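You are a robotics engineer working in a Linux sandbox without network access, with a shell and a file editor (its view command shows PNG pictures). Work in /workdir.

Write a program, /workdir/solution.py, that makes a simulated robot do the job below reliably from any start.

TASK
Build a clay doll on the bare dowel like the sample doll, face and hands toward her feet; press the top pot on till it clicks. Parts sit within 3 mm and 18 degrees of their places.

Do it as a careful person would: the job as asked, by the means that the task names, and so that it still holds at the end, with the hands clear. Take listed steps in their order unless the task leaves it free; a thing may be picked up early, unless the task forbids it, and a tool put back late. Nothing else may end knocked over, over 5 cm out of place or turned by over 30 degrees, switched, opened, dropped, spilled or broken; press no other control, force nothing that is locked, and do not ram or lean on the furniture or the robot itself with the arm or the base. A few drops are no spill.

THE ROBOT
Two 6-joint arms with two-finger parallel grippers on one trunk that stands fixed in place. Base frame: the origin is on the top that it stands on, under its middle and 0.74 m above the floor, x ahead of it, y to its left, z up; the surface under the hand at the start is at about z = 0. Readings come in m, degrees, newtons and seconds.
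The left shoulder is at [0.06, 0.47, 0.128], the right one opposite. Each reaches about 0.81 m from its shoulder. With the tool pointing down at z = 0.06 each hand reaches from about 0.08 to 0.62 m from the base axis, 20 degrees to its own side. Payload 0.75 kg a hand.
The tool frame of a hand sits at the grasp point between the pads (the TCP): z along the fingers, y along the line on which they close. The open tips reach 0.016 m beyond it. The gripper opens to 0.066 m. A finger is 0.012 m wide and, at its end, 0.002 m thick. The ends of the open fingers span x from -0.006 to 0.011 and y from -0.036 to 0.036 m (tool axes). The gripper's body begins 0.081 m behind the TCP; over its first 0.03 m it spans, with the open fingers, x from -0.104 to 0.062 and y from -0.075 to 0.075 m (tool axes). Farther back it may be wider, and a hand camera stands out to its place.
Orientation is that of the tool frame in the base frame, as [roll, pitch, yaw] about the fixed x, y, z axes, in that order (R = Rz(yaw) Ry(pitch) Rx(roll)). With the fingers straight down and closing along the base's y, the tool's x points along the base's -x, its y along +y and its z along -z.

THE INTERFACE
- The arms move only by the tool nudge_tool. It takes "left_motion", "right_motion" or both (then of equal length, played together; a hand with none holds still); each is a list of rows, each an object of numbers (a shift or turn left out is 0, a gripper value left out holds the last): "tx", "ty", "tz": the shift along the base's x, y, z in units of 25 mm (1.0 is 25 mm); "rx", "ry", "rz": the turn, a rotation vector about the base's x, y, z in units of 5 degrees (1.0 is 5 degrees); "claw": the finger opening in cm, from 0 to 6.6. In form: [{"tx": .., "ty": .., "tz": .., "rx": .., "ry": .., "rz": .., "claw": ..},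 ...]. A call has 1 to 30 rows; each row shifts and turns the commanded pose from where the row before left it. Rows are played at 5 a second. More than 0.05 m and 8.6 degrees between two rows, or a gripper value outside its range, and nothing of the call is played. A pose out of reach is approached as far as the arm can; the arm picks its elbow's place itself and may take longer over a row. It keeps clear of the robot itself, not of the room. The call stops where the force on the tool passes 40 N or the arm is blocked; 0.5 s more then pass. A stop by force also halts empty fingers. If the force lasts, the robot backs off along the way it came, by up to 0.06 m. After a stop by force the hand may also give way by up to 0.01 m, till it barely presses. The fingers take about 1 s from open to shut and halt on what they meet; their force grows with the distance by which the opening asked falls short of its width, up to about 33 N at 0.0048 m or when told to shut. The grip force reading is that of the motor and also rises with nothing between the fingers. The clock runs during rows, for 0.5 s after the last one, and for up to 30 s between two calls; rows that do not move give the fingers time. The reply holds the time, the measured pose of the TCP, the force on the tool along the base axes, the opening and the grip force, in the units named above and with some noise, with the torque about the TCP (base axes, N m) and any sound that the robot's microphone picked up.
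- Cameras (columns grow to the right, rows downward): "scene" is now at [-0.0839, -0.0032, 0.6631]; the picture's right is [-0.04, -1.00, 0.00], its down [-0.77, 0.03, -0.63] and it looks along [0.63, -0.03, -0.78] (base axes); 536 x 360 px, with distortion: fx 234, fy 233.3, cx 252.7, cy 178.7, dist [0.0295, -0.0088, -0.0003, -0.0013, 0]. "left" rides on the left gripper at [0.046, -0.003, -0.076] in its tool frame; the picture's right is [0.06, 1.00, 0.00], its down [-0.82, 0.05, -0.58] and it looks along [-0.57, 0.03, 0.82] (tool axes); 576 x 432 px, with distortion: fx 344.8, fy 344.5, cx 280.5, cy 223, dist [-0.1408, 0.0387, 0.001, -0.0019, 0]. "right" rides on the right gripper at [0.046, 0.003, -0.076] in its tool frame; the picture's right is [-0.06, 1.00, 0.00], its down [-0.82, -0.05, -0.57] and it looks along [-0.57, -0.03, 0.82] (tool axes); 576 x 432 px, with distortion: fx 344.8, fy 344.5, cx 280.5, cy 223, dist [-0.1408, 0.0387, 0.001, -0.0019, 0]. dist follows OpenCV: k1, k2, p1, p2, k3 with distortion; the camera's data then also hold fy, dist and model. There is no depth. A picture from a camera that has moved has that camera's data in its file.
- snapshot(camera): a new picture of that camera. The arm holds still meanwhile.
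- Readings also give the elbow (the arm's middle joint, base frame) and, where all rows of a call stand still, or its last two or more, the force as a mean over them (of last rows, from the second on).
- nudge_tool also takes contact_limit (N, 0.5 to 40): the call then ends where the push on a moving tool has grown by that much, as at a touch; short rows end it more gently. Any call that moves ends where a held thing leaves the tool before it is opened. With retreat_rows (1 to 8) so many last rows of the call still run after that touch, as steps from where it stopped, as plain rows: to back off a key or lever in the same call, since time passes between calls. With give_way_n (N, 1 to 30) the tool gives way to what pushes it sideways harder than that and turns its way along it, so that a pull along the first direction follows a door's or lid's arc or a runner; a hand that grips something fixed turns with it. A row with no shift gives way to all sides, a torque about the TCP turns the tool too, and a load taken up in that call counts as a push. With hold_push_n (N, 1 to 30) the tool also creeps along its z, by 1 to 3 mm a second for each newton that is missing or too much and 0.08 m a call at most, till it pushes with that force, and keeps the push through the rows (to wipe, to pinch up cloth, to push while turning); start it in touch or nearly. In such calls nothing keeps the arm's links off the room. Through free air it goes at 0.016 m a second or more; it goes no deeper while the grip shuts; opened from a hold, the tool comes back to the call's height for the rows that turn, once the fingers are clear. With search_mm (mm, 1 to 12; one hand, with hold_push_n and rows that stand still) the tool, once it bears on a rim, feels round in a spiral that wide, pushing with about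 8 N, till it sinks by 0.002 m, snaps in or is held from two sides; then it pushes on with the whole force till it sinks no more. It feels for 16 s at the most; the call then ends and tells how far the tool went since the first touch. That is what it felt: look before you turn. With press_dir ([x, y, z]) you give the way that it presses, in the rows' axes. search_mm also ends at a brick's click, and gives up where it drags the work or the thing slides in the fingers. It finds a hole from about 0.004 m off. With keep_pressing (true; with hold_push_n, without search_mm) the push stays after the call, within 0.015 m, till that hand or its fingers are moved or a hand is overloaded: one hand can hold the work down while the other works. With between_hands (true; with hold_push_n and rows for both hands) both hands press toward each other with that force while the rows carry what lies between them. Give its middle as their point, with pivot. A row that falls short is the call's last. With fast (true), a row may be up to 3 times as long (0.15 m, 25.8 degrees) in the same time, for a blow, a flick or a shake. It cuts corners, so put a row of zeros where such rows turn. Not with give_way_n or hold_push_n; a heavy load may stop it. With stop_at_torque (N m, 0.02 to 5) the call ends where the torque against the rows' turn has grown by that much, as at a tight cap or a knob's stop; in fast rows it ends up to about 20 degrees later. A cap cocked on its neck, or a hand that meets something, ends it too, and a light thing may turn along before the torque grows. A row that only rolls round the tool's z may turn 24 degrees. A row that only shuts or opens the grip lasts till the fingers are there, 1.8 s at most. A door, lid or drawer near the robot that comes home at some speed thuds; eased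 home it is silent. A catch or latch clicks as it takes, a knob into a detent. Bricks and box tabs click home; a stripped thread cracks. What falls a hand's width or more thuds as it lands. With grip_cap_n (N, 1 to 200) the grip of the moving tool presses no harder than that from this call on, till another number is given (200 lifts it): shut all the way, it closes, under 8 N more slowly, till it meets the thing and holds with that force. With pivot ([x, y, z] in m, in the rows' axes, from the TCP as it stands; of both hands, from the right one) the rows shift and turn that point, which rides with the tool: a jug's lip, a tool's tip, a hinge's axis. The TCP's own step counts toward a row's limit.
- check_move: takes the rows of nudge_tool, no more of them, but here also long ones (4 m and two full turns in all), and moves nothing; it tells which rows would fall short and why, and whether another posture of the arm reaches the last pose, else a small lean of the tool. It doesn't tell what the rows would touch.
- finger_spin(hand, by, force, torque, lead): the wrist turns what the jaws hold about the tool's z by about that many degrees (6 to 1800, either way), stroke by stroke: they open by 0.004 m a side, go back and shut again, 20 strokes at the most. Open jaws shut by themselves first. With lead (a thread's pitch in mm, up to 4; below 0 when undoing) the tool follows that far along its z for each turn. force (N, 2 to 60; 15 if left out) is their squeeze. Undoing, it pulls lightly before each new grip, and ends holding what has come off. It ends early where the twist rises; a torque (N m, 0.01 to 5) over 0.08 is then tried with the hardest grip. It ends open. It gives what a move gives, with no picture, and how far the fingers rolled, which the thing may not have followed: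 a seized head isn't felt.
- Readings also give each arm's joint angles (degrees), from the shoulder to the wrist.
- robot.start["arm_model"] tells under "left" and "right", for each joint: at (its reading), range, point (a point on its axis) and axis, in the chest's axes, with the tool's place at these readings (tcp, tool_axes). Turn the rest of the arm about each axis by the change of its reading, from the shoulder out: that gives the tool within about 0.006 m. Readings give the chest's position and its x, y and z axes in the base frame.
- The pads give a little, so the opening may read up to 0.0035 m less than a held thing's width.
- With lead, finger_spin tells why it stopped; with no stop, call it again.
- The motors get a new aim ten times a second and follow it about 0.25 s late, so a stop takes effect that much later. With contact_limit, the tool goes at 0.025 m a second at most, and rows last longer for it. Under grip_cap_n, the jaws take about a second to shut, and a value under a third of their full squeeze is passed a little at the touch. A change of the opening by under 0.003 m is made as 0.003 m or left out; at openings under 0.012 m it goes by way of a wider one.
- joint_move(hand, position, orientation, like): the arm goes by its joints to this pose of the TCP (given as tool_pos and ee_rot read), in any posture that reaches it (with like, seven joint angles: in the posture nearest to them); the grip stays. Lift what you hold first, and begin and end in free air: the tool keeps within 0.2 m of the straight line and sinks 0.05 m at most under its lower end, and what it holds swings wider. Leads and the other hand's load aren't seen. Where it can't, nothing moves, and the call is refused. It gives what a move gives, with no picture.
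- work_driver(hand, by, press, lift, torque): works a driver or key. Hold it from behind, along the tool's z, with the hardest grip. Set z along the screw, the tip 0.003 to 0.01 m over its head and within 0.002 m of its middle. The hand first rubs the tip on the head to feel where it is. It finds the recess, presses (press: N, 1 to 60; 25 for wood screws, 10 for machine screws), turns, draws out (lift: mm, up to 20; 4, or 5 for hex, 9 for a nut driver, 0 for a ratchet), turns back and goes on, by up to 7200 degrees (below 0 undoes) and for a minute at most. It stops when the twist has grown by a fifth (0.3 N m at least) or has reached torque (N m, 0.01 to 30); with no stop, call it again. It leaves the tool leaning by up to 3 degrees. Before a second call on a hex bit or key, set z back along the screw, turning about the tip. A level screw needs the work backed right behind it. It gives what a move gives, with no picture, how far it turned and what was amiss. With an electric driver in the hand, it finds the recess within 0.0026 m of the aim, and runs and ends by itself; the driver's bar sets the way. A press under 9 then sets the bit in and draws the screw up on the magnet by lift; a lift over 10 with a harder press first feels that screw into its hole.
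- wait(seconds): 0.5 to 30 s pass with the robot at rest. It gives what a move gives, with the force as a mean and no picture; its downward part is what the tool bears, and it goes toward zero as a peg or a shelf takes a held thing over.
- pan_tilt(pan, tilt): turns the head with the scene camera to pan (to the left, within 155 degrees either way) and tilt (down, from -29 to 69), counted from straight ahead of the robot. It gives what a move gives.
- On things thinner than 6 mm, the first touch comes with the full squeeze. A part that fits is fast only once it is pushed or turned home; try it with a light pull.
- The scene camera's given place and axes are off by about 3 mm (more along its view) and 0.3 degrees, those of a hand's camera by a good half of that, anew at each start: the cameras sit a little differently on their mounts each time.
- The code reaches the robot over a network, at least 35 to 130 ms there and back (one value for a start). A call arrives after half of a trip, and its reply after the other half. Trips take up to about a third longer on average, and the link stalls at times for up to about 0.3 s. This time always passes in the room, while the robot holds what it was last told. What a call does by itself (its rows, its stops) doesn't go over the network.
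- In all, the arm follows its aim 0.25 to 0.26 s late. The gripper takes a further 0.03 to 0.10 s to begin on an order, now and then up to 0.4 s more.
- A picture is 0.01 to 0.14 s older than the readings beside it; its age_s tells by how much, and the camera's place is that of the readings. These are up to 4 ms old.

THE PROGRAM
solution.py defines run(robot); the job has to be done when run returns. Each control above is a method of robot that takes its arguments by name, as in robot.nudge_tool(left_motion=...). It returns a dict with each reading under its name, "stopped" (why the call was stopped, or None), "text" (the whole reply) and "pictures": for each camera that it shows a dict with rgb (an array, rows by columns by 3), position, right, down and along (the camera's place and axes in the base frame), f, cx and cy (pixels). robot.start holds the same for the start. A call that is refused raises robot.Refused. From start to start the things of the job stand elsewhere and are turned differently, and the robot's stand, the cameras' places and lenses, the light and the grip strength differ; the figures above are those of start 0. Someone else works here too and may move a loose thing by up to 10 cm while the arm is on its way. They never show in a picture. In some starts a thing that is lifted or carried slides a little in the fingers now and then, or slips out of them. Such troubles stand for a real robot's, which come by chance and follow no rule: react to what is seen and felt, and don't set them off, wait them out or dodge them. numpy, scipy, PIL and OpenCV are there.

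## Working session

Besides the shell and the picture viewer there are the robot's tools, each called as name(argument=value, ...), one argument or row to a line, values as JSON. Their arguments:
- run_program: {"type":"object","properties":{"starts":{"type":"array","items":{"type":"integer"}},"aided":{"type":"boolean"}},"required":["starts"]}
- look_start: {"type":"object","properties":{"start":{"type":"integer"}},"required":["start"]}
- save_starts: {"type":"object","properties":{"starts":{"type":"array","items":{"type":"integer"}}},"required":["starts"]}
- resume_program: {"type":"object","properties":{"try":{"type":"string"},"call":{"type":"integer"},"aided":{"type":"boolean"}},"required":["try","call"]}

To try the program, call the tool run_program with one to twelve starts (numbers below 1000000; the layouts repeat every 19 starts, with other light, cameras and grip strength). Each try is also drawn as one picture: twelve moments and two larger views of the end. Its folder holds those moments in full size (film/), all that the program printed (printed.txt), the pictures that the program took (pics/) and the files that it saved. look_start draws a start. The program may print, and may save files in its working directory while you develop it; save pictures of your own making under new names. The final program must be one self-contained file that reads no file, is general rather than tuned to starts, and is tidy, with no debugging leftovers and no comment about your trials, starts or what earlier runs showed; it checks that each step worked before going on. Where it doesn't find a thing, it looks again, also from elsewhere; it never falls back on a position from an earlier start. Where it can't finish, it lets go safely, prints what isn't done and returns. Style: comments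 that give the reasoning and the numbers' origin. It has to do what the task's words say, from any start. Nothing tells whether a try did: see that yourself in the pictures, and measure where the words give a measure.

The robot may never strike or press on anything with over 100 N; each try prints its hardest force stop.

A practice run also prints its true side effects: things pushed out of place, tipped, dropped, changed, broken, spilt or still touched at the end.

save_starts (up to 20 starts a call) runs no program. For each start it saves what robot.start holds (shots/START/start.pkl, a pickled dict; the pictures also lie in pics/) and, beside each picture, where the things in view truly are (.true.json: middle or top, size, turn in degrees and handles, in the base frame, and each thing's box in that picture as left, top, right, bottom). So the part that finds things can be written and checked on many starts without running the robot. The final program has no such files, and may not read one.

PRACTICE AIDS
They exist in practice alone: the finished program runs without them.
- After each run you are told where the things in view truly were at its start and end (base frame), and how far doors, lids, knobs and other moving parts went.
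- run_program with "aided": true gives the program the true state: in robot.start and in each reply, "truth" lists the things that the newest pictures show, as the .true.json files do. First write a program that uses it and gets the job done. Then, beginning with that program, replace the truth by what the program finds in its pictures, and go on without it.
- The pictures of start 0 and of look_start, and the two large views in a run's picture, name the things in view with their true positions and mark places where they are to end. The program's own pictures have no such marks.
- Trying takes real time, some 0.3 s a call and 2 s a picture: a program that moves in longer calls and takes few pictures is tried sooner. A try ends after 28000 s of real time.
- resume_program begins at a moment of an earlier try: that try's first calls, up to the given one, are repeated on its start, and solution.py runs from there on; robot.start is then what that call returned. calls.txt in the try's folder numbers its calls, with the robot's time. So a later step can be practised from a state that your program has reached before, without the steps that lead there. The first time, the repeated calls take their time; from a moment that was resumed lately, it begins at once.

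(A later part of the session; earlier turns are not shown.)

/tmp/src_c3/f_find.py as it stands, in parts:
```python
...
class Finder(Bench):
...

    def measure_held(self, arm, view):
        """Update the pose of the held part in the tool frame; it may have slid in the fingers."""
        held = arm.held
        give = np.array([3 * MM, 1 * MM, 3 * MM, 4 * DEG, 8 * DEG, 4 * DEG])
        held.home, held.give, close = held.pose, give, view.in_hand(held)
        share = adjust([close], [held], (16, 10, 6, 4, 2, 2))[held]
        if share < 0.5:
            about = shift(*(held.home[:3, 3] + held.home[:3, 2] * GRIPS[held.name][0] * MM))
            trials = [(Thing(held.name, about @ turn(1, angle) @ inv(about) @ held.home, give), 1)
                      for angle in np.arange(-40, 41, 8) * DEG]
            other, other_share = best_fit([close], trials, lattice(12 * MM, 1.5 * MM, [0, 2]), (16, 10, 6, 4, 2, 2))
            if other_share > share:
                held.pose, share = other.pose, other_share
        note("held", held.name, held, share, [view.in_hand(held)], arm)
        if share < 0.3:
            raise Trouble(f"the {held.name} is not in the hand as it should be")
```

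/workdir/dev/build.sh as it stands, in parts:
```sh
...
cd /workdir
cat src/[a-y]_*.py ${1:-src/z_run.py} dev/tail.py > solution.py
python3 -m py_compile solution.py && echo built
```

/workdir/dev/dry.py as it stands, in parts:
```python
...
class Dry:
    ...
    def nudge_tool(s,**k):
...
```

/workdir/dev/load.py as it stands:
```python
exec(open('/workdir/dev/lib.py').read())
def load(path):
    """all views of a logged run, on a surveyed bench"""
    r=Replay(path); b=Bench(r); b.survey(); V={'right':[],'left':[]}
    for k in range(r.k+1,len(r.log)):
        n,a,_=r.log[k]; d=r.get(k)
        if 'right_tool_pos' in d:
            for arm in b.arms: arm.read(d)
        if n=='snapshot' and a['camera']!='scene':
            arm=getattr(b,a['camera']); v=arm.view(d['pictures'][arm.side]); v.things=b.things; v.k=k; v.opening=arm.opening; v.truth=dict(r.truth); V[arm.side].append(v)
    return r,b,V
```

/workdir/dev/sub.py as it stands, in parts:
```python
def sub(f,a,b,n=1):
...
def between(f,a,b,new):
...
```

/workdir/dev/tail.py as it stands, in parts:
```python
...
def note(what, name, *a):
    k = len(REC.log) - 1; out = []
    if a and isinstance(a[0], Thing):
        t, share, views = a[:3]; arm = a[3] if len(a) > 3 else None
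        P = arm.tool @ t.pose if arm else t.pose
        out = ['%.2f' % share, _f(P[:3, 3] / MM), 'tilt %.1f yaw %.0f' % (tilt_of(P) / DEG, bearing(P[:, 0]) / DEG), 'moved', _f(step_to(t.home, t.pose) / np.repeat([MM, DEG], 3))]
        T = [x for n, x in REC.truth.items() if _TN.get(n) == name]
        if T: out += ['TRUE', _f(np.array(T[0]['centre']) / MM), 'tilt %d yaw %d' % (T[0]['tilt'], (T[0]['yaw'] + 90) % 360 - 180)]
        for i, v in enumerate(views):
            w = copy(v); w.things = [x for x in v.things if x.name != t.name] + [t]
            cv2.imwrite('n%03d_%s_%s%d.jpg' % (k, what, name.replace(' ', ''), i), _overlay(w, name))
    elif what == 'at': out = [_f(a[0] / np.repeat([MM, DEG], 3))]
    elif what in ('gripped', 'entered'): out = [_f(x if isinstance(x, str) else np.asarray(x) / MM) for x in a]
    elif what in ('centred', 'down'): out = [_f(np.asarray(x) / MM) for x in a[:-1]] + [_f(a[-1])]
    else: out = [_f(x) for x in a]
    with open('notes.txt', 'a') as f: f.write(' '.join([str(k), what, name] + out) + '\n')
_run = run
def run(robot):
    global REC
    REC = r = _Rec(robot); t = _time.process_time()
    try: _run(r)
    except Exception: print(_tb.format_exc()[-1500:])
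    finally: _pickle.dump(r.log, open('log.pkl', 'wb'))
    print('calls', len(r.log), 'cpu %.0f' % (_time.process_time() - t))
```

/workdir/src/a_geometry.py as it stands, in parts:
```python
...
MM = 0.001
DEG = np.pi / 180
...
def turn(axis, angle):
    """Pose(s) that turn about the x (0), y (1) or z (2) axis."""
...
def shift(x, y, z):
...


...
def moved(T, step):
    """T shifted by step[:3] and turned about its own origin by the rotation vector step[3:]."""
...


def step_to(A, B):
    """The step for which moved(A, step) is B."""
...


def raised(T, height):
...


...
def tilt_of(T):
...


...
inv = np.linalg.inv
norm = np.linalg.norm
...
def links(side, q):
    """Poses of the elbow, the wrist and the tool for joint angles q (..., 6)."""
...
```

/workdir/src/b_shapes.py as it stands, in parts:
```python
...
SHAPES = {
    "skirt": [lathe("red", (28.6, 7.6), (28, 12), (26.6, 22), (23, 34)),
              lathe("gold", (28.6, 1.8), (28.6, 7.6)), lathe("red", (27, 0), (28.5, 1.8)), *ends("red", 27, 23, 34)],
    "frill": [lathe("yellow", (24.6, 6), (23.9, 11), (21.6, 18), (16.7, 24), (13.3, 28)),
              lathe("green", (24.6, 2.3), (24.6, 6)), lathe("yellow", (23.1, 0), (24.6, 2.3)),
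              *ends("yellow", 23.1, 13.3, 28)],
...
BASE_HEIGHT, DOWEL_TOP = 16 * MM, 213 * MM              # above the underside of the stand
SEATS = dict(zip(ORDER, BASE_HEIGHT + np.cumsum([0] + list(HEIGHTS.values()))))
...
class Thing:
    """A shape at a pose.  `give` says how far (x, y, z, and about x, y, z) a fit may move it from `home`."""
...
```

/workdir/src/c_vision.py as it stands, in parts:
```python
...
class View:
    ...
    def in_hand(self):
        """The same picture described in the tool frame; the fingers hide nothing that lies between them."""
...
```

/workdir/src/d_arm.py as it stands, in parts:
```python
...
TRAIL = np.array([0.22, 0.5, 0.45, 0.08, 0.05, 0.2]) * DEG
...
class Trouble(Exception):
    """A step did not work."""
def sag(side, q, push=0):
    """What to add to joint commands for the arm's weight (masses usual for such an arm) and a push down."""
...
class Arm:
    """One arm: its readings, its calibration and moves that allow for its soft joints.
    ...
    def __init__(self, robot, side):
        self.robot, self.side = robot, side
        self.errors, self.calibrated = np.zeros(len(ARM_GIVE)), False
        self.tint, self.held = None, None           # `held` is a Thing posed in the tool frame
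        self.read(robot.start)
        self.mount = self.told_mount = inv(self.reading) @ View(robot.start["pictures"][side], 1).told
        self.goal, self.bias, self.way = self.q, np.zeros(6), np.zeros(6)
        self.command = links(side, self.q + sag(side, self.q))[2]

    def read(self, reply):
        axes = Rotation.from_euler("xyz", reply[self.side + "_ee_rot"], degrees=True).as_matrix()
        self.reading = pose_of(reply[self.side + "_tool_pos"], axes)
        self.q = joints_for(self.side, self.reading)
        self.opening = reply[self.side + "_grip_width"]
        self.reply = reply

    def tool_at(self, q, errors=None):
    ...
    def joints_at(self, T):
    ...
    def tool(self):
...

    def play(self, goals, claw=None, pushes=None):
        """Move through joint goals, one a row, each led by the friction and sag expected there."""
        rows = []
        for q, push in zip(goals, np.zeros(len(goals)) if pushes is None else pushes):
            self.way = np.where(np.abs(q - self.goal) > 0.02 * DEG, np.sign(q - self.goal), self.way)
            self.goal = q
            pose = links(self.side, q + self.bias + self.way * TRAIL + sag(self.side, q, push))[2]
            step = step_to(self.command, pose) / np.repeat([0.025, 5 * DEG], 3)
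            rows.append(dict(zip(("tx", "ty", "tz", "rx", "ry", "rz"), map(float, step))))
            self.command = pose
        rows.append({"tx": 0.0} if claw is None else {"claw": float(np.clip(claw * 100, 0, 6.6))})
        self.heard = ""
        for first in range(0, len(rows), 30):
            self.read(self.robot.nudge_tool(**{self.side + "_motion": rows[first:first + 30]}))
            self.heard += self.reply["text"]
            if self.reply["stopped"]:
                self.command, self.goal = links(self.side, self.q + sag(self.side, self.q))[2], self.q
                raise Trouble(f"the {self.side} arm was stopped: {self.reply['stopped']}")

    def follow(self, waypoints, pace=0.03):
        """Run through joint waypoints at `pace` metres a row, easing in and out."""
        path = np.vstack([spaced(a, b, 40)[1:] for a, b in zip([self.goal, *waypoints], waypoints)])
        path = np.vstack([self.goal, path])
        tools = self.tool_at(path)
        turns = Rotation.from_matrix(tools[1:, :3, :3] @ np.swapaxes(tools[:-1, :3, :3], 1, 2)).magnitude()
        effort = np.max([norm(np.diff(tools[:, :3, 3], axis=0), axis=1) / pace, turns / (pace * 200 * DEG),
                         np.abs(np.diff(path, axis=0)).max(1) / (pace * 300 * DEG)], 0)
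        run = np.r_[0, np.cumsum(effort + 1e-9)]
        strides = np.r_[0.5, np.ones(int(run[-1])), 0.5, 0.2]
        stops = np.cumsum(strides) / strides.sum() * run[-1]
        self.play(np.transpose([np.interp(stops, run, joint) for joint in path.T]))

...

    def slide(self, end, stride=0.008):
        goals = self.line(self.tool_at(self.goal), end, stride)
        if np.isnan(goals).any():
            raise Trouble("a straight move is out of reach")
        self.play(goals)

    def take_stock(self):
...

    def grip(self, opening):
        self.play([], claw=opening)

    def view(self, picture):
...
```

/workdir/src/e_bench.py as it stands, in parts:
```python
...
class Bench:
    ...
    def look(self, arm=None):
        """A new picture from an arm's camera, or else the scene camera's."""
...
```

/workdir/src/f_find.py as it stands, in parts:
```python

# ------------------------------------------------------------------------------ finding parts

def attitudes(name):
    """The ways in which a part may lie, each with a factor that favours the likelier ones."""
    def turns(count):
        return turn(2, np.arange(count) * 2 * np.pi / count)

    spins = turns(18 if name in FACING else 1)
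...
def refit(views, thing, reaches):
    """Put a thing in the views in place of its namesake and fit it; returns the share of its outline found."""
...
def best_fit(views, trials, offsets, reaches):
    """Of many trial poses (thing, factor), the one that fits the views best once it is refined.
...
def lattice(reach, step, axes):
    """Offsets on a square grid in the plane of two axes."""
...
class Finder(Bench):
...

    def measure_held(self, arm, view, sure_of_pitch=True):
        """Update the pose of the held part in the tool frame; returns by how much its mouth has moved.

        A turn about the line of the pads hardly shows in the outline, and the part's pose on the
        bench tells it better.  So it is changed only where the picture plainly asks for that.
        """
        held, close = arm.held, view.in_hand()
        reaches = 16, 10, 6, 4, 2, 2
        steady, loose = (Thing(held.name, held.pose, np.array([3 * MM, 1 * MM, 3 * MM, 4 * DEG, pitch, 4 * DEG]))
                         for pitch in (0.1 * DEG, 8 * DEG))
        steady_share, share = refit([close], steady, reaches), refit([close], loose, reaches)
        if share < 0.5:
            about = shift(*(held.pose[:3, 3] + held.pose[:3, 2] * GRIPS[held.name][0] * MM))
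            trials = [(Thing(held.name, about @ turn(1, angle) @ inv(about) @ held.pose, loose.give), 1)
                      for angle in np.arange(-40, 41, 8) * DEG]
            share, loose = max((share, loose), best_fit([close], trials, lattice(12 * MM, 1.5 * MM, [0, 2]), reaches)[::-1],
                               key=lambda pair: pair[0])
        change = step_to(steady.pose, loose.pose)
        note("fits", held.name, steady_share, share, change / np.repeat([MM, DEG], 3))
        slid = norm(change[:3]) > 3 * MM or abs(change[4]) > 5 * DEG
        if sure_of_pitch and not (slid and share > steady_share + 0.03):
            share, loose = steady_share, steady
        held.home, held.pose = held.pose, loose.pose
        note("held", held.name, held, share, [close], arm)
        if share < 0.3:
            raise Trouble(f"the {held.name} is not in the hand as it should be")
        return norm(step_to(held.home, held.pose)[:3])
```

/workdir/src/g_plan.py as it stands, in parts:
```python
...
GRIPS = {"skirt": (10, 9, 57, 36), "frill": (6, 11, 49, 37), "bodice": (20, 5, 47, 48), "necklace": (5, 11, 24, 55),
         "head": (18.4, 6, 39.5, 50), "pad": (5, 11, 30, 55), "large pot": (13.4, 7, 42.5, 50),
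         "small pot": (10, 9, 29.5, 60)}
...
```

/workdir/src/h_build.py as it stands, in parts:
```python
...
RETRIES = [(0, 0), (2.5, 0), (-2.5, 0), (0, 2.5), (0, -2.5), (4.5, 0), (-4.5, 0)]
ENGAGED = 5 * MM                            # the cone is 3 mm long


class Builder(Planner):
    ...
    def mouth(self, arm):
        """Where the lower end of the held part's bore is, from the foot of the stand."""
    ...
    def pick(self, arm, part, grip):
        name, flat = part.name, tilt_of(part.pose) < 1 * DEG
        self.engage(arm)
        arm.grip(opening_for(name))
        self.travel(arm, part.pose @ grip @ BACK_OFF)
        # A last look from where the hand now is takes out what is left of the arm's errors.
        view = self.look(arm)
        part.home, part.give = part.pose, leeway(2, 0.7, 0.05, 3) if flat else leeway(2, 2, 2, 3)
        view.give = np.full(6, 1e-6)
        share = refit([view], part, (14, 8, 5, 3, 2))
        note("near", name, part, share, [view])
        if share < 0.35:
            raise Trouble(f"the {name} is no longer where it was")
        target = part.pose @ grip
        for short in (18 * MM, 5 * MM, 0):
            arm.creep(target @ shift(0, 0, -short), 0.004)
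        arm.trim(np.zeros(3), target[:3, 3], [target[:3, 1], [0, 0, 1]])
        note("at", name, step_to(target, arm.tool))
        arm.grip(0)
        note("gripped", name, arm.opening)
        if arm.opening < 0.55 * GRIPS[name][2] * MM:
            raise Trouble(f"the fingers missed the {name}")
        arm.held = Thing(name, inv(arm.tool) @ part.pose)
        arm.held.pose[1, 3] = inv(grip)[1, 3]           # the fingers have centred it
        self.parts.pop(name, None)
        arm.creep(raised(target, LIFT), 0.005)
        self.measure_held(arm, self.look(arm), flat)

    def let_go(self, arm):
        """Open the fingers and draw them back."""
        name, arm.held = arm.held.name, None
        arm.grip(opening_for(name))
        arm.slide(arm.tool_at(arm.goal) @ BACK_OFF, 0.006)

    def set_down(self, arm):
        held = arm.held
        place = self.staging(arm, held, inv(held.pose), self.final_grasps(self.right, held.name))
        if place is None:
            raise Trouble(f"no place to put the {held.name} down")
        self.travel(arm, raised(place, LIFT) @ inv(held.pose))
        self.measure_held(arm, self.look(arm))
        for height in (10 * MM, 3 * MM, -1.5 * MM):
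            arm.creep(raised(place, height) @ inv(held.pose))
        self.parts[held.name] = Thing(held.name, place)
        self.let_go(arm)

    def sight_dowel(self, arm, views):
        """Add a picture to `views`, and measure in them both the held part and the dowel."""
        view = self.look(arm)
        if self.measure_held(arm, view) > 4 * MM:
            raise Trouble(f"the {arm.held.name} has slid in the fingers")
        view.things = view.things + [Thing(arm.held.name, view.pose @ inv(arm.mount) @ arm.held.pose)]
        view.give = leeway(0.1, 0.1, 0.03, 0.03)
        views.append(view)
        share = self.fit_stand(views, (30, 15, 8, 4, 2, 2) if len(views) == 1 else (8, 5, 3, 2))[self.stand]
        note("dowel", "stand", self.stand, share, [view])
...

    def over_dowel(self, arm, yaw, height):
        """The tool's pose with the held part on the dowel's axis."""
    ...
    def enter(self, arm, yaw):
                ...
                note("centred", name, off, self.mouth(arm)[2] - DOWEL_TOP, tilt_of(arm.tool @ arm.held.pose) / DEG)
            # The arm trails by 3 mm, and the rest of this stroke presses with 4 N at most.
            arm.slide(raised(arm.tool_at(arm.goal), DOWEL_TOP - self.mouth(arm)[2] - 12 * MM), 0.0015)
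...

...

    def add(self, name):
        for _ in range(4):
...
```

View /tmp/a.png

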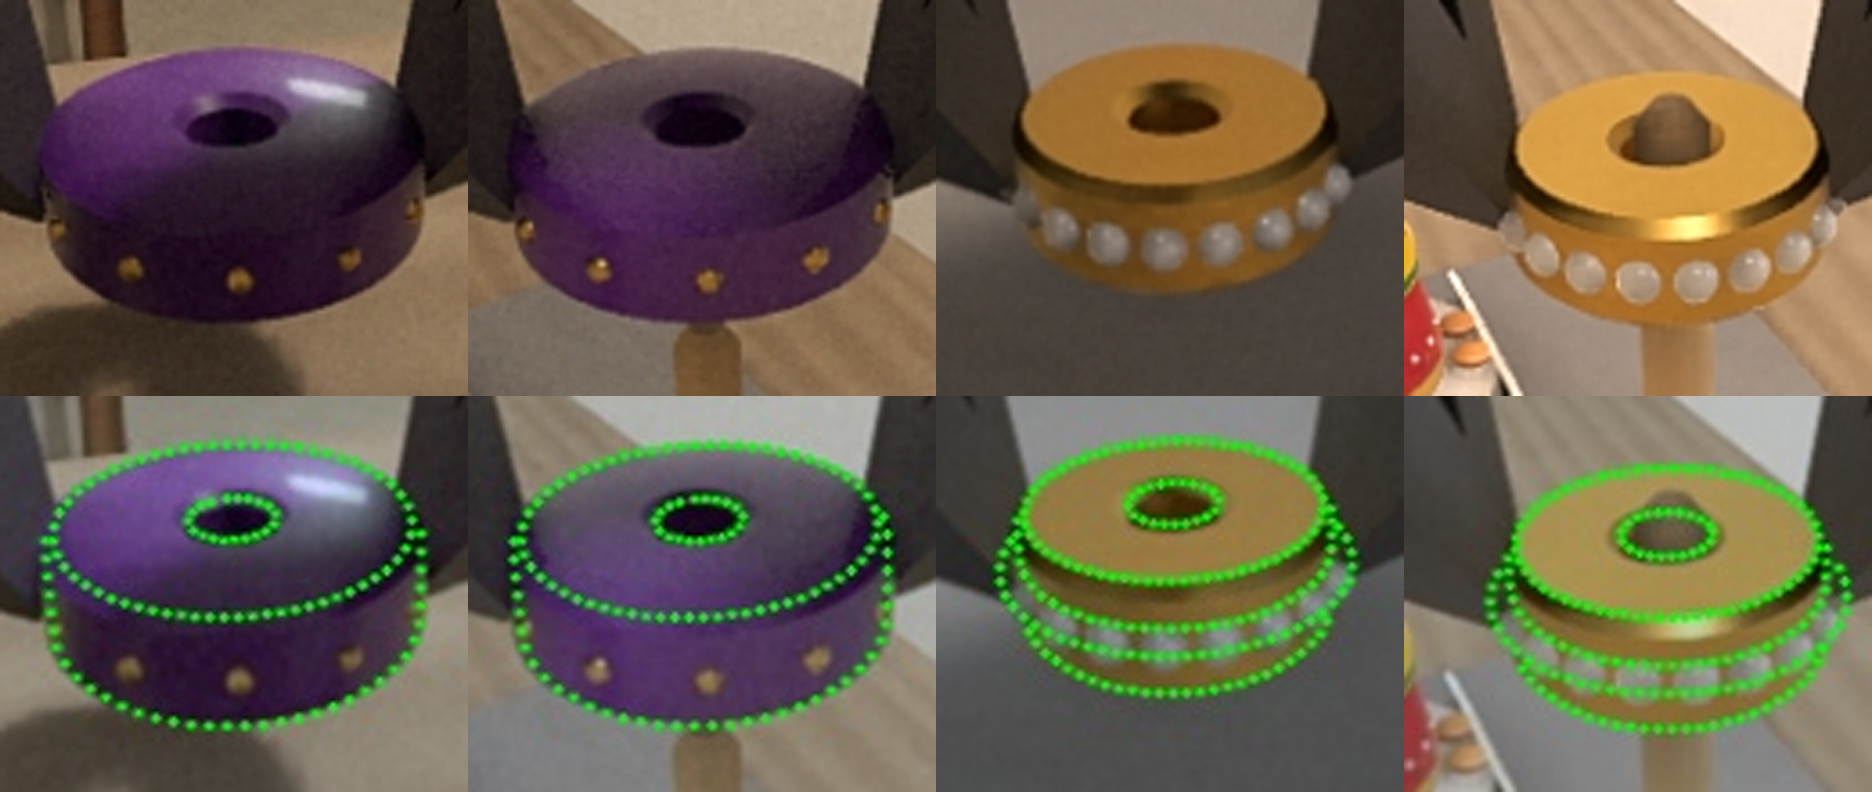

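```bash
cd /workdir && sed -n 20,81p dev/fitshape.py | cut -c1-260; cat dev/shapes_tpl.py | cut -c1-240
```

```text
            for k,(t,pc,c,l) in enumerate(drawn):
                if t not in things or t.name not in S: continue
                i=t.pieces.index(pc); hull=[int(np.argmin(norm(pc.points-x,axis=1))) for x in c]
                big=np.c_[c,dP[t.name,i][hull].reshape(len(c),-1)]
                pts,at,nrm=v.outline(index,drawn[:k]+[(t,pc,big,l)]+drawn[k+1:],k)
                if not len(pts): continue
                off,w=v.find_edges(at,nrm,pc.colour,reach)
                R=np.c_[pts[:,:3],nrm,-(((at-v.middle)*nrm).sum(1)+off)/v.f,w]
                rows.append((v,t,R,pts[:,3:].reshape(len(pts),3,-1),(t.name,i)))
        state=np.concatenate([step_to(t.home,t.pose) for t in things]+[v.slack for v in views]+[a.errors for a in arms]+[p-p0])
        H=np.diag(give**-2.); g=state/give**2; E={}; sway={v:v.arm.camera_sway(v.q) for v in views}
        for v,t,R,dp,key in rows:
            cam=v.pose; e,gr,pts=misfit(v,cam,t,R); bc=-np.c_[gr,np.cross(pts-cam[:3,3],gr)]
            J=np.c_[gr,np.cross(pts-t.pose[:3,3],gr),bc,bc@sway[v],np.einsum('ni,nip->np',gr@t.pose[:3,:3],dp)]
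            u=np.r_[column[t]:column[t]+6,column[v]:column[v]+6,ac[v.arm]:ac[v.arm]+len(ARM_GIVE),n1:len(give)]
            w=R[:,6]/(1+(e/max(reach/3,.6))**2)*min(1,15/len(R))/.25
            H[np.ix_(u,u)]+=J.T@(J*w[:,None]); g[u]+=J.T@(w*e); E.setdefault(key,[]).append(e[R[:,6]>.2])
        st=-np.linalg.solve(H,g)
        for t in things: t.pose=moved(t.pose,st[column[t]:][:6])
        for v in views: v.slack=v.slack+st[column[v]:][:6]
        for a in arms: a.errors=a.errors+st[ac[a]:][:len(ARM_GIVE)]
        p=p+st[n1:]
    return p,E
if __name__=='__main__':
    r,b,V=load('012_start3')
    b.fit_arm(b.right,V['right'][:8]); 
    keep={t:t.pose for t in b.things}
    b.fit_arm(b.left,V['left'][:7])
    for a in b.arms:
        for v in V[a.side][(8 if a is b.right else 7):]: v.balance(a.tint)
    for t in keep:
        if t is not b.sample: t.pose=keep[t]
    L=V['left']
    for v in L: v.things=[b.board,b.sample]
    for v in L[7:]: v.give=leeway(1,1,.3,.3)
    adjust(L,[b.sample],(12,8,5,3,2,2),b.left)
    R=V['right']; T0=truth(R[0].truth.values()); T1=truth(R[-1].truth.values())
    for n in ORDER: b.parts[n].pose=b.parts[n].home=pose_of(b.parts[n].pose[:3,3] if n not in('head','bodice') else T0[n].pose[:3,3]+b.stand.pose[:3,3]-T0['stand'].pose[:3,3],T0[n].pose[:3,:3]); b.parts[n].give=leeway(10,.3,.3,10)
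    print([ (v.k,np.round(v.truth['large water pot']['centre'][0],3)) for v in R][::4])
    lp2=Thing('large pot',shift(*(T1['large pot'].pose[:3,3]+b.stand.pose[:3,3]-T0['stand'].pose[:3,3])),leeway(10,.3,.3,10))
    for v in R:
        v.give=leeway(.7,.7,.2,.2); v.things=[t for t in b.things if t is not b.sample]
        if abs(v.truth['large water pot']['centre'][0]-0.307)<.005: v.things=[lp2 if t.name=='large pot' else t for t in v.things]
    things=[b.stand,lp2]+list(b.parts.values())
    adjust(R,things,(14,10,7,5,3),b.right)
    p=np.array(list(P0.values()))
    p,E=fit(L+R,things+[b.sample],p,(4,4,3,3,2,2,2,2),b.arms)
    print(' '.join('%s=%.1f'%x for x in zip(NAMES,p)))
    print(' '.join('%s%d:%d/%.2f'%(k[0][:3],k[1],len(np.concatenate(e)),np.median(np.abs(np.concatenate(e)))) for k,e in sorted(E.items()) if len(np.concatenate(e))))
    for W in (L,R): print(np.sqrt(np.mean([(v.slack/np.repeat([MM,DEG],3))**2 for v in W],0)))
    open('/tmp/shapes_fit.py','w').write(text(np.round(p,1),'%g'))
    for a in b.arms: a.robot=None
    b.robot=None; pickle.dump((b,V,things),open('/tmp/fit.pkl','wb'))
    ims=[]
    for n in ORDER+['stand']:
        W=sorted(R,key=lambda v:norm(v.pose[:3,3]-[t for t in v.things if t.name==n][0].centre))
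        got=[i for i in (overlay(v,3,crop=n,pad=8) for v in W[:12]) if i is not None and min(i.shape[:2])>120][:8 if n in('head','bodice') else 4:2 if n not in ('head','bodice') else 1]
        ims+=[cv2.resize(i,None,fx=300/max(i.shape[:2]),fy=300/max(i.shape[:2]),interpolation=cv2.INTER_AREA) for i in got]
    montage(ims,'/tmp/a.png',6)
    K={v.k:v for v in L}
    ims=[overlay(K[k],3,crop='sample',pad=4) for k in (25,29,38,49,57)]+[overlay(v,3,crop='skirt',pad=8) for v in R if v.k in (143,146,149,152)]
    montage([cv2.resize(i,None,fx=900/max(i.shape[0],i.shape[1]*2),fy=900/max(i.shape[0],i.shape[1]*2),interpolation=cv2.INTER_AREA) for i in ims if i is not None][:5],'/tmp/b.png',5)
def bulge(radius, middle, half_height, bottom, top):
    """Profile of a spheroid between two heights."""
    return [(radius * np.sqrt(1 - ((z - middle) / half_height) ** 2), z) for z in np.linspace(bottom, top, 11)]


def face(half_angle, profile):
    """The painted face; it is drawn at the same depth as the slice of the head that it lies on."""
    points = np.array([(r * np.cos(a), r * np.sin(a), z) for r, z in profile for a in np.linspace(-1, 1, 29) * half_angle * DEG])
    patch = Piece("tan", points, points - [0, 0, 18])
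    patch.centre = lathe("tan", *profile).centre
    return patch


SKULL = {he=19.8}, {hem=18.4}, {heh=20.2}
SHAPES = {
    "skirt": [lathe("red", ({sk1=28.5}, {skh=5}), ({sk2=28.1}, 12), ({sk3=26.7}, 22), ({sk4=23}, 34)),
              lathe("gold", ({sk0=28.5}, 0), ({sk1}, {skh})), *ends("red", {sk0}, {sk4}, 34, {hole=3.6})],
    "frill": [lathe("yellow", ({fr1=24.6}, {frh2=6}), ({fr2=23.9}, 11), ({fr3=21.6}, 18), ({fr4=16.7}, 24), ({fr5=13.3}, 28)),
              lathe("green", ({fr0=24.6}, {frh1=2.3}), ({fr1}, {frh2})), lathe("yellow", ({fr6=24}, 0), ({fr0}, {frh1})),
              *ends("yellow", {fr6}, {fr5}, 28, {hole})],
    "bodice": [lathe("teal", ({bo0=12}, 0), ({bo1=13.5}, 10), ({bo2=15.1}, 22), ({bo3=15.1}, {boh=31}), ({bo4=9}, 36)),
               *mirrored(rod("teal", ({s0x=0}, {s0y=15.6}, {s0z=28.5}), ({s1x=2.9}, {s1y=19.1}, {s1z=19.2}), {sr=4.7}),
                         rod("tan", ({s1x}, {s1y}, {s1z}), ({ex=9.2}, {ey=19.2}, {ez=12.1}), {ar=3.6}),
                         ball("tan", ({ex}, {ey}, {ez}), {ar}),
                         rod("tan", ({ex}, {ey}, {ez}), ({hx=22.5}, {hy=2.8}, {hz=21.5}), {ar}),
                         rod("tan", ({hx}, {hy}, {hz}), ({hx}, {hy}, {hz2=28.5}), {ar})),
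               *ends("teal", {bo0}, {bo4}, 36, {hole})[1:]],
    "necklace": [lathe("gold", ({ne=12}, 0), ({ne}, {ne1=3})), lathe("white", ({ne}, {ne1}), ({neb=13}, 4.5), ({ne}, {ne2=6})),
                 lathe("gold", ({ne}, {ne2}), ({ne}, 9)), *ends("gold", {ne}, {ne}, 9, {hole})],
    "head": [lathe("black", *bulge(*SKULL, {hec=4.9}, {fah=25.8})), face({fa=68}, bulge(*SKULL, {hec}, {fah})),
             lathe("black", *bulge(*SKULL, {fah}, {het=34.5})), lathe("tan", *bulge(*SKULL, {het}, 36)),
             lathe("tan", *bulge(*SKULL, 0, {hec})),
             ball("black", ({bux=-24.4}, 0, {buz=17.8}), ({bua=7.7}, {bub=9}, {buc=9.2})),
             *ends("tan", 8, 10, 36, {hole})[1::2]],
    "pad": [lathe("purple", ({pa=15}, 0), ({pa}, 9)), *ends("purple", {pa}, {pa}, 9, {hole})],
    "large pot": [lathe("orange", *bulge({lp=21.3}, {lpm=13.3}, {lph=15}, 0, {lpn=26})),
                  lathe("orange", ({lp1=11.3}, {lpn}), ({lp2=13.8}, 32)), *ends("orange", {lp0=10}, {lp2}, 32, {hole})],
    "small pot": [lathe("green", *bulge({sp=14.8}, {spm=10}, {sph=12}, 0, {spn=20.2})),
                  lathe("green", ({sp1=7.7}, {spn}), ({sp2=10.5}, {spt=25.1})), disc("green", {sp2}, {spt}),
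                  disc("green", {sp0=8.4}, 0, -1), disc("black", 4, -0.05, -1)],
}
BASE = [lathe("white", ({ba=45}, 0), ({ba}, 16)), disc("white", {ba}, 16),
        *mirrored(ball("tan", ({ftx=36.4}, {fty=7.8}, {ftz=18.4}), ({fta=6.2}, {ftb=5.8}, {ftc=2.9})))]
SHAPES["stand"] = BASE + [Piece("wood", rings([({dr=3}, z) for z in np.linspace(16, {dt=212}, 12)] + [({dr2=2}, {dt} + 1)], 24))]
SHAPES["sample"] = BASE + [Piece(p.colour, (p.points + [0, 0, SEATS[name]]) / MM, p.normals)
                           for name in ORDER for p in SHAPES[name] if np.ptp(p.points[:, 2]) > 0 and (p.normals is None)]
```

```bash
cd /workdir && python3 - <<'E'
exec(open('dev/sub.py').read())
between('d_arm.py','    def play(self','    def follow(self','''    def play(self, goals, claw=None, push=None):
        """Move through joint goals, one a row, each led by the friction and sag expected there.

        `push` is a new force straight down, in newtons, which the rows build up evenly.
        """
        rows, pushes = [], np.linspace(self.push, self.push if push is None else push, len(goals) + 1)[1:]
        for q, self.push in zip(goals, pushes):
            self.way = np.where(np.abs(q - self.goal) > 0.02 * DEG, np.sign(q - self.goal), self.way)
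            self.goal = q
            pose = links(self.side, q + self.bias + self.way * TRAIL + sag(self.side, q, self.push))[2]
            step = step_to(self.command, pose) / np.repeat([0.025, 5 * DEG], 3)
            rows.append(dict(zip(("tx", "ty", "tz", "rx", "ry", "rz"), map(float, step))))
            self.command = pose
        rows.append({"tx": 0.0} if claw is None else {"claw": float(np.clip(claw * 100, 0, 6.6))})
        for first in range(0, len(rows), 30):
            try:
                self.read(self.robot.nudge_tool(**{self.side + "_motion": rows[first:first + 30]}))
                stopped = self.reply["stopped"]
            except self.robot.Refused as refusal:
                stopped = refusal
            if stopped:
                self.take_rest()
                raise Trouble(f"the {self.side} arm was stopped: {stopped}")

    def take_rest(self):
        """Assume that the robot aims at the pose that it is in."""
        self.goal, self.bias, self.way, self.push = self.q, np.zeros(6), np.zeros(6), 0
        self.command = links(self.side, self.q + sag(self.side, self.q))[2]

''')
sub('d_arm.py','''        self.goal, self.bias, self.way = self.q, np.zeros(6), np.zeros(6)
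        self.command = links(side, self.q + sag(side, self.q))[2]
''','''        self.take_rest()
''')
sub('d_arm.py','''        self.tint, self.held = None, None           # `held` is a Thing posed in the tool frame
''','''        self.tint, self.held = None, None           # `held` is a Thing posed in the tool frame
        self.clicked = False
''')
sub('d_arm.py','''        self.reply = reply
''','''        self.clicked |= "click" in reply.get("text", "").lower()
        self.reply = reply
''')
sub('d_arm.py','''    def slide(self, end, stride=0.008):''','''    def slide(self, end, stride=0.008, push=None):''')
sub('d_arm.py','''out of reach")
        self.play(goals)
''','''out of reach")
        self.play(goals, push=push)
''')
sub('d_arm.py','''    def grip(self, opening):''','''    def bear_down(self, end, most, stride=0.003):
        """Creep straight down, turning what the last move fell short by into a push of `most` N at most.

        Aiming the soft arm ever deeper would also push sideways, and tip the loose stand.
        """
        aim = self.tool_at(self.goal)
        lag = self.tool[2, 3] - aim[2, 3]
        give = self.tool[2, 3] - self.tool_at(self.q + sag(self.side, self.q, 1) - sag(self.side, self.q))[2, 3]
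        self.bias += 0.8 * np.nan_to_num(self.joints_at(raised(aim, lag)) - self.q)
        self.slide(end, stride, np.clip(self.push + min(0.8 * lag / give, 5), -5, most))

    def relax(self):
        """Stop pushing, and stay where the tool has got to."""
        self.goal, self.way = self.q, np.zeros(6)
        self.play([self.goal] * (1 + int(abs(self.push) / 5)), push=0)

    def grip(self, opening):''')
between('f_find.py','    def measure_held(',None,'''    def measure_held(self, arm, view):
        """Update the pose of the held part in the tool frame; returns by how much its mouth has moved.

        The part's distance and its turn about the line of the pads hardly show in its outline, and
        its pose on the bench tells them better.  So that is kept unless the part has plainly slid.
        """
        held, close, before = arm.held, view.in_hand(), arm.held.pose
        reaches = 16, 10, 6, 4, 2, 2
        share = refit([close], held, reaches[3:])
        slid = [Thing(held.name, before, give) for give in (SLID * [1, 1, 1, 1, 0.01, 1], SLID, SLID)]
        fits = [(thing, refit([close], thing, some)) for thing, some in zip(slid, (reaches, reaches[2:], reaches))]
        if max(share, *(fit[1] for fit in fits)) < 0.5:
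            about = shift(*(before[:3, 3] + before[:3, 2] * GRIPS[held.name][0] * MM))
            trials = [(Thing(held.name, about @ turn(1, angle) @ inv(about) @ before, SLID), 1)
                      for angle in np.arange(-48, 49, 8) * DEG]
            fits.append(best_fit([close], trials, lattice(15 * MM, 1.5 * MM, [0, 2]), reaches))
        other, other_share = max(fits, key=lambda fit: fit[1])
        note("fits", held.name, share, np.array([fit[1] for fit in fits]) * 100, step_to(held.pose, other.pose) / np.repeat([MM, DEG], 3))
        if other_share > share + 0.08:
            held.pose, held.home, share = other.pose, other.pose, other_share
        note("held", held.name, held, share, [close], arm)
        if share < 0.3:
            held.pose = before
            raise Trouble(f"the {held.name} is not in the hand as it should be")
        return norm(step_to(before, held.pose)[:3])
''')
sub('f_find.py','''# ------------------------------------------------------------------------------ finding parts

''','''# ------------------------------------------------------------------------------ finding parts
# Leeway of a part in the tool frame: just as it was taken, and after it has slid.
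TAKEN = np.array([0.7 * MM, 1 * MM, 0.7 * MM, 3 * DEG, 0.1 * DEG, 3 * DEG])
SLID = np.array([3 * MM, 1 * MM, 3 * MM, 4 * DEG, 8 * DEG, 4 * DEG])


''')
sub('h_build.py','''        arm.held = Thing(name, inv(arm.tool) @ part.pose)
''','''        arm.held = Thing(name, inv(arm.tool) @ part.pose, TAKEN if flat else SLID / 3)
''')
sub('h_build.py','self.measure_held(arm, self.look(arm), flat)','self.measure_held(arm, self.look(arm))')
sub('h_build.py','''        name, arm.held = arm.held.name, None
        arm.grip''','''        name, arm.held = arm.held.name, None
        arm.relax()
        arm.grip''')
between('h_build.py','''            # The arm trails by 3 mm''','    def add(self','''            if self.sink(arm, line):
                self.stand.pose = shift(*offset[:3]) @ self.stand.pose
                return
            arm.slide(raised(line, 12 * MM), 0.004, 0)
        raise Trouble(f"the {name} missed the dowel")

    def sink(self, arm, line):
        """Lower the held part from `line`, its pose level with the tip; True if it goes on.

        It is pushed lightly while it may be resting on the tip, and firmly once the cone is inside,
        since some bores are a tight fit.
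        """
        arm.slide(raised(line, -4 * MM), 0.0015)
        for _ in range(10):
            depth = DOWEL_TOP - self.mouth(arm)[2]
            most = np.interp(depth, [1 * MM, 2.5 * MM, 3.5 * MM], [3, 8, FIRM])
            if arm.push >= most:
                break
            arm.bear_down(raised(line, -np.clip(depth, 2 * MM, ENGAGED) - 4 * MM), most, 0.0015)
            self.measure_held(arm, self.look(arm))
            note("entered", arm.held.name, self.mouth(arm) - [0, 0, DOWEL_TOP], arm.push * MM, tilt_of(arm.tool @ arm.held.pose) / DEG * MM)
            if tilt_of(arm.tool @ arm.held.pose) > 10 * DEG or norm(self.mouth(arm)[:2]) > 7 * MM:
                break
            if self.mouth(arm)[2] < DOWEL_TOP - ENGAGED:
                return True
        return False

    def lower(self, arm, yaw):
        """Guide the held part down the dowel: in long steps while it runs freely, else in short ones."""
        name, seat = arm.held.name, SEATS[arm.held.name]
        goal = height = self.mouth(arm)[2]
        stuck = 0
        while height > seat + 2.5 * MM and stuck < 2:
            free = arm.push < TIGHT and height - goal < 5 * MM
            step = np.clip(height - seat - 6 * MM, 8 * MM, 25 * MM) if free else 5 * MM
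            goal = max(seat - 2 * MM, min(goal, height - step))
            arm.bear_down(self.over_dowel(arm, yaw, goal), FIRM, 0.004)
            if not free and self.measure_held(arm, self.look(arm)) > 2 * MM:
                return
            stuck += arm.push >= FIRM and self.mouth(arm)[2] > height - 0.5 * MM
            height = self.mouth(arm)[2]
            note("down", name, goal, self.mouth(arm) - [0, 0, goal], arm.push)

    def press(self, arm):
        while not arm.clicked and arm.push < 40:
            arm.play([arm.goal] * 3, push=arm.push + 4)
            note("press", str(arm.push), self.mouth(arm) / MM, arm.reply[arm.side + "_contact_force"], [l for l in arm.reply["text"].splitlines() if "_" not in l and "chest" not in l].__repr__())
            if self.measure_held(arm, self.look(arm)) > 2 * MM:
                break

''')
sub('h_build.py','''ENGAGED = 5 * MM                            # the cone is 3 mm long
''','''ENGAGED = 6.5 * MM                          # the cone is 3 mm long and the bore's chamfer 1 mm
TIGHT, FIRM = 7, 24                         # newtons: more than the joints' friction; less than the grip holds
''')
sub('h_build.py','''        if self.measure_held(arm, view) > 4 * MM:
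            raise Trouble(f"the {arm.held.name} has slid in the fingers")
''','''        self.measure_held(arm, view)
''')
s=open('dev/tail.py').read()
s=s.replace('''        for i, v in enumerate(views):
''','''        DUMP.append((k, what, name, t.pose, t.home, [(v.k, v.side, v.tint, v.pose, [(x.name, x.pose) for x in v.things if x.name in SHAPES]) for v in views], arm and arm.tool))
        for i, v in enumerate(views):
''').replace('''_run = run
''','''_run = run
DUMP = []
_view = Arm.view
def _view2(arm, picture):
    v = _view(arm, picture); v.k, v.side, v.tint = len(REC.log) - 1, arm.side, arm.tint; return v
Arm.view = _view2
''').replace('''finally: _pickle.dump(r.log, open('log.pkl', 'wb'))''','''finally: _pickle.dump(r.log, open('log.pkl', 'wb')); _pickle.dump(DUMP, open('dump.pkl', 'wb'))''').replace('[-1500:]','[-400:]')
open('dev/tail.py','w').write(s)
E
dev/build.sh
```

```text
built
```

run_program(
  starts=[15,3,16,9],
  aided=true,
)

```text
start 15: the program ran to its end; ended at 622 s after 443 calls; force stops 0; side effects: none; picture: runs/021_start15/film.png
truly, at the start (base frame, m): doll skirt middle [0.256, -0.163, 0.026], turned 72.0 degrees; doll frill middle [0.168, -0.03, 0.014], turned 171.0 degrees; doll bodice middle [0.345, -0.187, 0.027], turned -69.0 degrees; doll necklace middle [0.377, -0.032, 0.014], turned 78.0 degrees; doll head middle [0.463, 0.101, 0.018], turned -48.0 degrees; pot pad middle [0.454, -0.125, 0.005], turned 111.0 degrees; large water pot middle [0.28, -0.07, 0.025], turned 90.0 degrees; small water pot middle [0.483, 0.006, 0.013], turned 97.0 degrees; sample doll middle [0.288, 0.265, 0.122], turned 90.0 degrees; doll stand middle [0.285, 0.03, 0.115], turned 90.0 degrees; narrow project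 board middle [0.325, 0.03, 0.005], turned 90.0 degrees
truly, at the end (base frame, m): doll skirt middle [0.287, 0.03, 0.042], turned 97.0 degrees; doll frill middle [0.286, 0.03, 0.073], turned 155.0 degrees; doll bodice middle [0.292, 0.03, 0.105], turned 91.0 degrees; doll necklace middle [0.286, 0.03, 0.127], turned 52.0 degrees; doll head middle [0.279, 0.029, 0.15], turned 91.0 degrees; pot pad middle [0.286, 0.03, 0.172], turned -169.0 degrees; large water pot middle [0.287, 0.028, 0.23], turned -3.0 degrees; small water pot middle [0.476, -0.074, 0.013], turned 92.0 degrees; narrow project board middle [0.325, 0.03, 0.005], turned 90.0 degrees; doll stand middle [0.286, 0.03, 0.115], turned 90.0 degrees; sample doll middle [0.288, 0.265, 0.122], turned 90.0 degrees
, line 1625, in run
    try: _run(r)
         ~~~~^^^
  File "solution.py", line 1565, in run
    builder.add(name)
    ~~~~~~~~~~~^^^^^^
  File "solution.py", line 1544, in add
    self.pick(arm, part, grip)
    ~~~~~~~~~^^^^^^^^^^^^^^^^^
  File "solution.py", line 1416, in pick
    raise Trouble(f"the {name} is no longer where it was")
<run_path>.Trouble: the small pot is no longer where it was

calls 444 cpu 34

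start 3: the program ran to its end; ended at 589 s after 429 calls; force stops 0; side effects: none; picture: runs/021_start3/film.png
truly, at the start (base frame, m): doll skirt middle [0.106, -0.061, 0.017], turned -78.0 degrees; doll frill middle [0.279, -0.139, 0.023], turned 156.0 degrees; doll bodice middle [0.077, -0.165, 0.018], turned -180.0 degrees; doll necklace middle [0.348, -0.011, 0.014], turned 148.0 degrees; doll head middle [0.263, -0.218, 0.027], turned -47.0 degrees; pot pad middle [0.14, -0.188, 0.005], turned 126.0 degrees; large water pot middle [0.355, -0.126, 0.025], turned 159.0 degrees; small water pot middle [0.415, -0.282, 0.013], turned -70.0 degrees; sample doll middle [0.238, 0.215, 0.122], turned 90.0 degrees; doll stand middle [0.235, -0.02, 0.115], turned 90.0 degrees; narrow project board middle [0.275, -0.02, 0.005], turned 90.0 degrees
truly, at the end (base frame, m): doll skirt middle [0.238, -0.015, 0.042], turned 175.0 degrees; doll frill middle [0.238, -0.015, 0.073], turned -81.0 degrees; doll bodice middle [0.244, -0.015, 0.105], turned 95.0 degrees; doll head middle [0.231, -0.016, 0.15], turned 92.0 degrees; pot pad middle [0.238, -0.016, 0.172], turned 13.0 degrees; large water pot middle [0.238, -0.015, 0.193], turned -147.0 degrees; small water pot middle [0.238, -0.015, 0.222], turned 38.0 degrees; sample doll middle [0.238, 0.216, 0.122], turned 90.0 degrees
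calls 430 cpu 30

start 16: the program ran to its end; ended at 57 s after 30 calls; force stops 0; side effects: doll skirt is still touched; picture: runs/021_start16/film.png
truly, at the start (base frame, m): doll skirt middle [0.18, -0.15, 0.026], turned 90.0 degrees; doll frill middle [0.326, -0.085, 0.022], turned -158.0 degrees; doll bodice middle [0.365, -0.289, 0.018], turned -59.0 degrees; doll necklace middle [0.305, 0.062, 0.014], turned 78.0 degrees; doll head middle [0.143, 0.136, 0.027], turned 14.0 degrees; pot pad middle [0.066, -0.228, 0.005], turned -164.0 degrees; large water pot middle [0.18, -0.07, 0.025], turned 90.0 degrees; small water pot middle [0.379, -0.188, 0.013], turned -22.0 degrees; doll stand middle [0.185, 0.03, 0.115], turned 90.0 degrees; narrow project board middle [0.225, 0.03, 0.005], turned 90.0 degrees; sample doll middle [0.187, 0.265, 0.122], turned 90.0 degrees
truly, at the end (base frame, m): doll skirt middle [0.168, -0.198, 0.026], turned 96.0 degrees; doll frill middle [0.326, -0.085, 0.022], turned -158.0 degrees; doll bodice middle [0.365, -0.289, 0.018], turned -59.0 degrees; doll necklace middle [0.305, 0.062, 0.014], turned 78.0 degrees; doll head middle [0.143, 0.136, 0.027], turned 14.0 degrees; large water pot middle [0.18, -0.07, 0.025], turned 90.0 degrees; small water pot middle [0.379, -0.188, 0.013], turned -22.0 degrees; doll stand middle [0.185, 0.03, 0.115], turned 90.0 degrees; narrow project board middle [0.225, 0.03, 0.005], turned 90.0 degrees; sample doll middle [0.187, 0.265, 0.122], turned 90.0 degrees
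.py", line 1625, in run
    try: _run(r)
         ~~~~^^^
  File "solution.py", line 1565, in run
    builder.add(name)
    ~~~~~~~~~~~^^^^^^
  File "solution.py", line 1544, in add
    self.pick(arm, part, grip)
    ~~~~~~~~~^^^^^^^^^^^^^^^^^
  File "solution.py", line 1416, in pick
    raise Trouble(f"the {name} is no longer where it was")
<run_path>.Trouble: the skirt is no longer where it was

calls 31 cpu 7

start 9: the program ran to its end; ended at 553 s after 381 calls; force stops 0; side effects: doll pot is still touched; doll top is still touched; picture: runs/021_start9/film.png
truly, at the start (base frame, m): doll skirt middle [0.117, -0.076, 0.017], turned 73.0 degrees; doll frill middle [0.432, -0.132, 0.02], turned -171.0 degrees; doll bodice middle [0.196, -0.017, 0.018], turned 91.0 degrees; doll necklace middle [0.366, -0.079, 0.014], turned 37.0 degrees; doll head middle [0.463, 0.15, 0.018], turned 43.0 degrees; pot pad middle [0.455, 0.033, 0.005], turned 21.0 degrees; large water pot middle [0.28, -0.07, 0.025], turned 90.0 degrees; small water pot middle [0.414, -0.213, 0.022], turned 92.0 degrees; sample doll middle [0.288, 0.265, 0.122], turned 90.0 degrees; doll stand middle [0.285, 0.03, 0.115], turned 90.0 degrees; narrow project board middle [0.325, 0.03, 0.005], turned 90.0 degrees
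truly, at the end (base frame, m): doll skirt middle [0.287, 0.037, 0.046], turned 60.0 degrees; doll frill middle [0.284, 0.039, 0.077], turned -135.0 degrees; doll bodice middle [0.288, 0.041, 0.109], turned 94.0 degrees; doll necklace middle [0.28, 0.042, 0.131], turned 13.0 degrees; doll head middle [0.272, 0.043, 0.153], turned 97.0 degrees; pot pad middle [0.277, 0.045, 0.176], turned 87.0 degrees; large water pot middle [0.273, 0.052, 0.232], turned -11.0 degrees; small water pot middle [0.294, 0.032, 0.256], turned -19.0 degrees; doll stand middle [0.281, 0.042, 0.119], turned 91.0 degrees; narrow project board middle [0.325, 0.03, 0.005], turned 90.0 degrees; sample doll middle [0.288, 0.265, 0.122], turned 90.0 degrees
, in run
    builder.add(name)
    ~~~~~~~~~~~^^^^^^
  File "solution.py", line 1548, in add
    self.enter(arm, yaw)
    ~~~~~~~~~~^^^^^^^^^^
  File "solution.py", line 1471, in enter
    self.sight_dowel(arm, views)
    ~~~~~~~~~~~~~~~~^^^^^^^^^^^^
  File "solution.py", line 1461, in sight_dowel
    raise Trouble("the dowel is not where it was")
<run_path>.Trouble: the dowel is not where it was

calls 382 cpu 32
```

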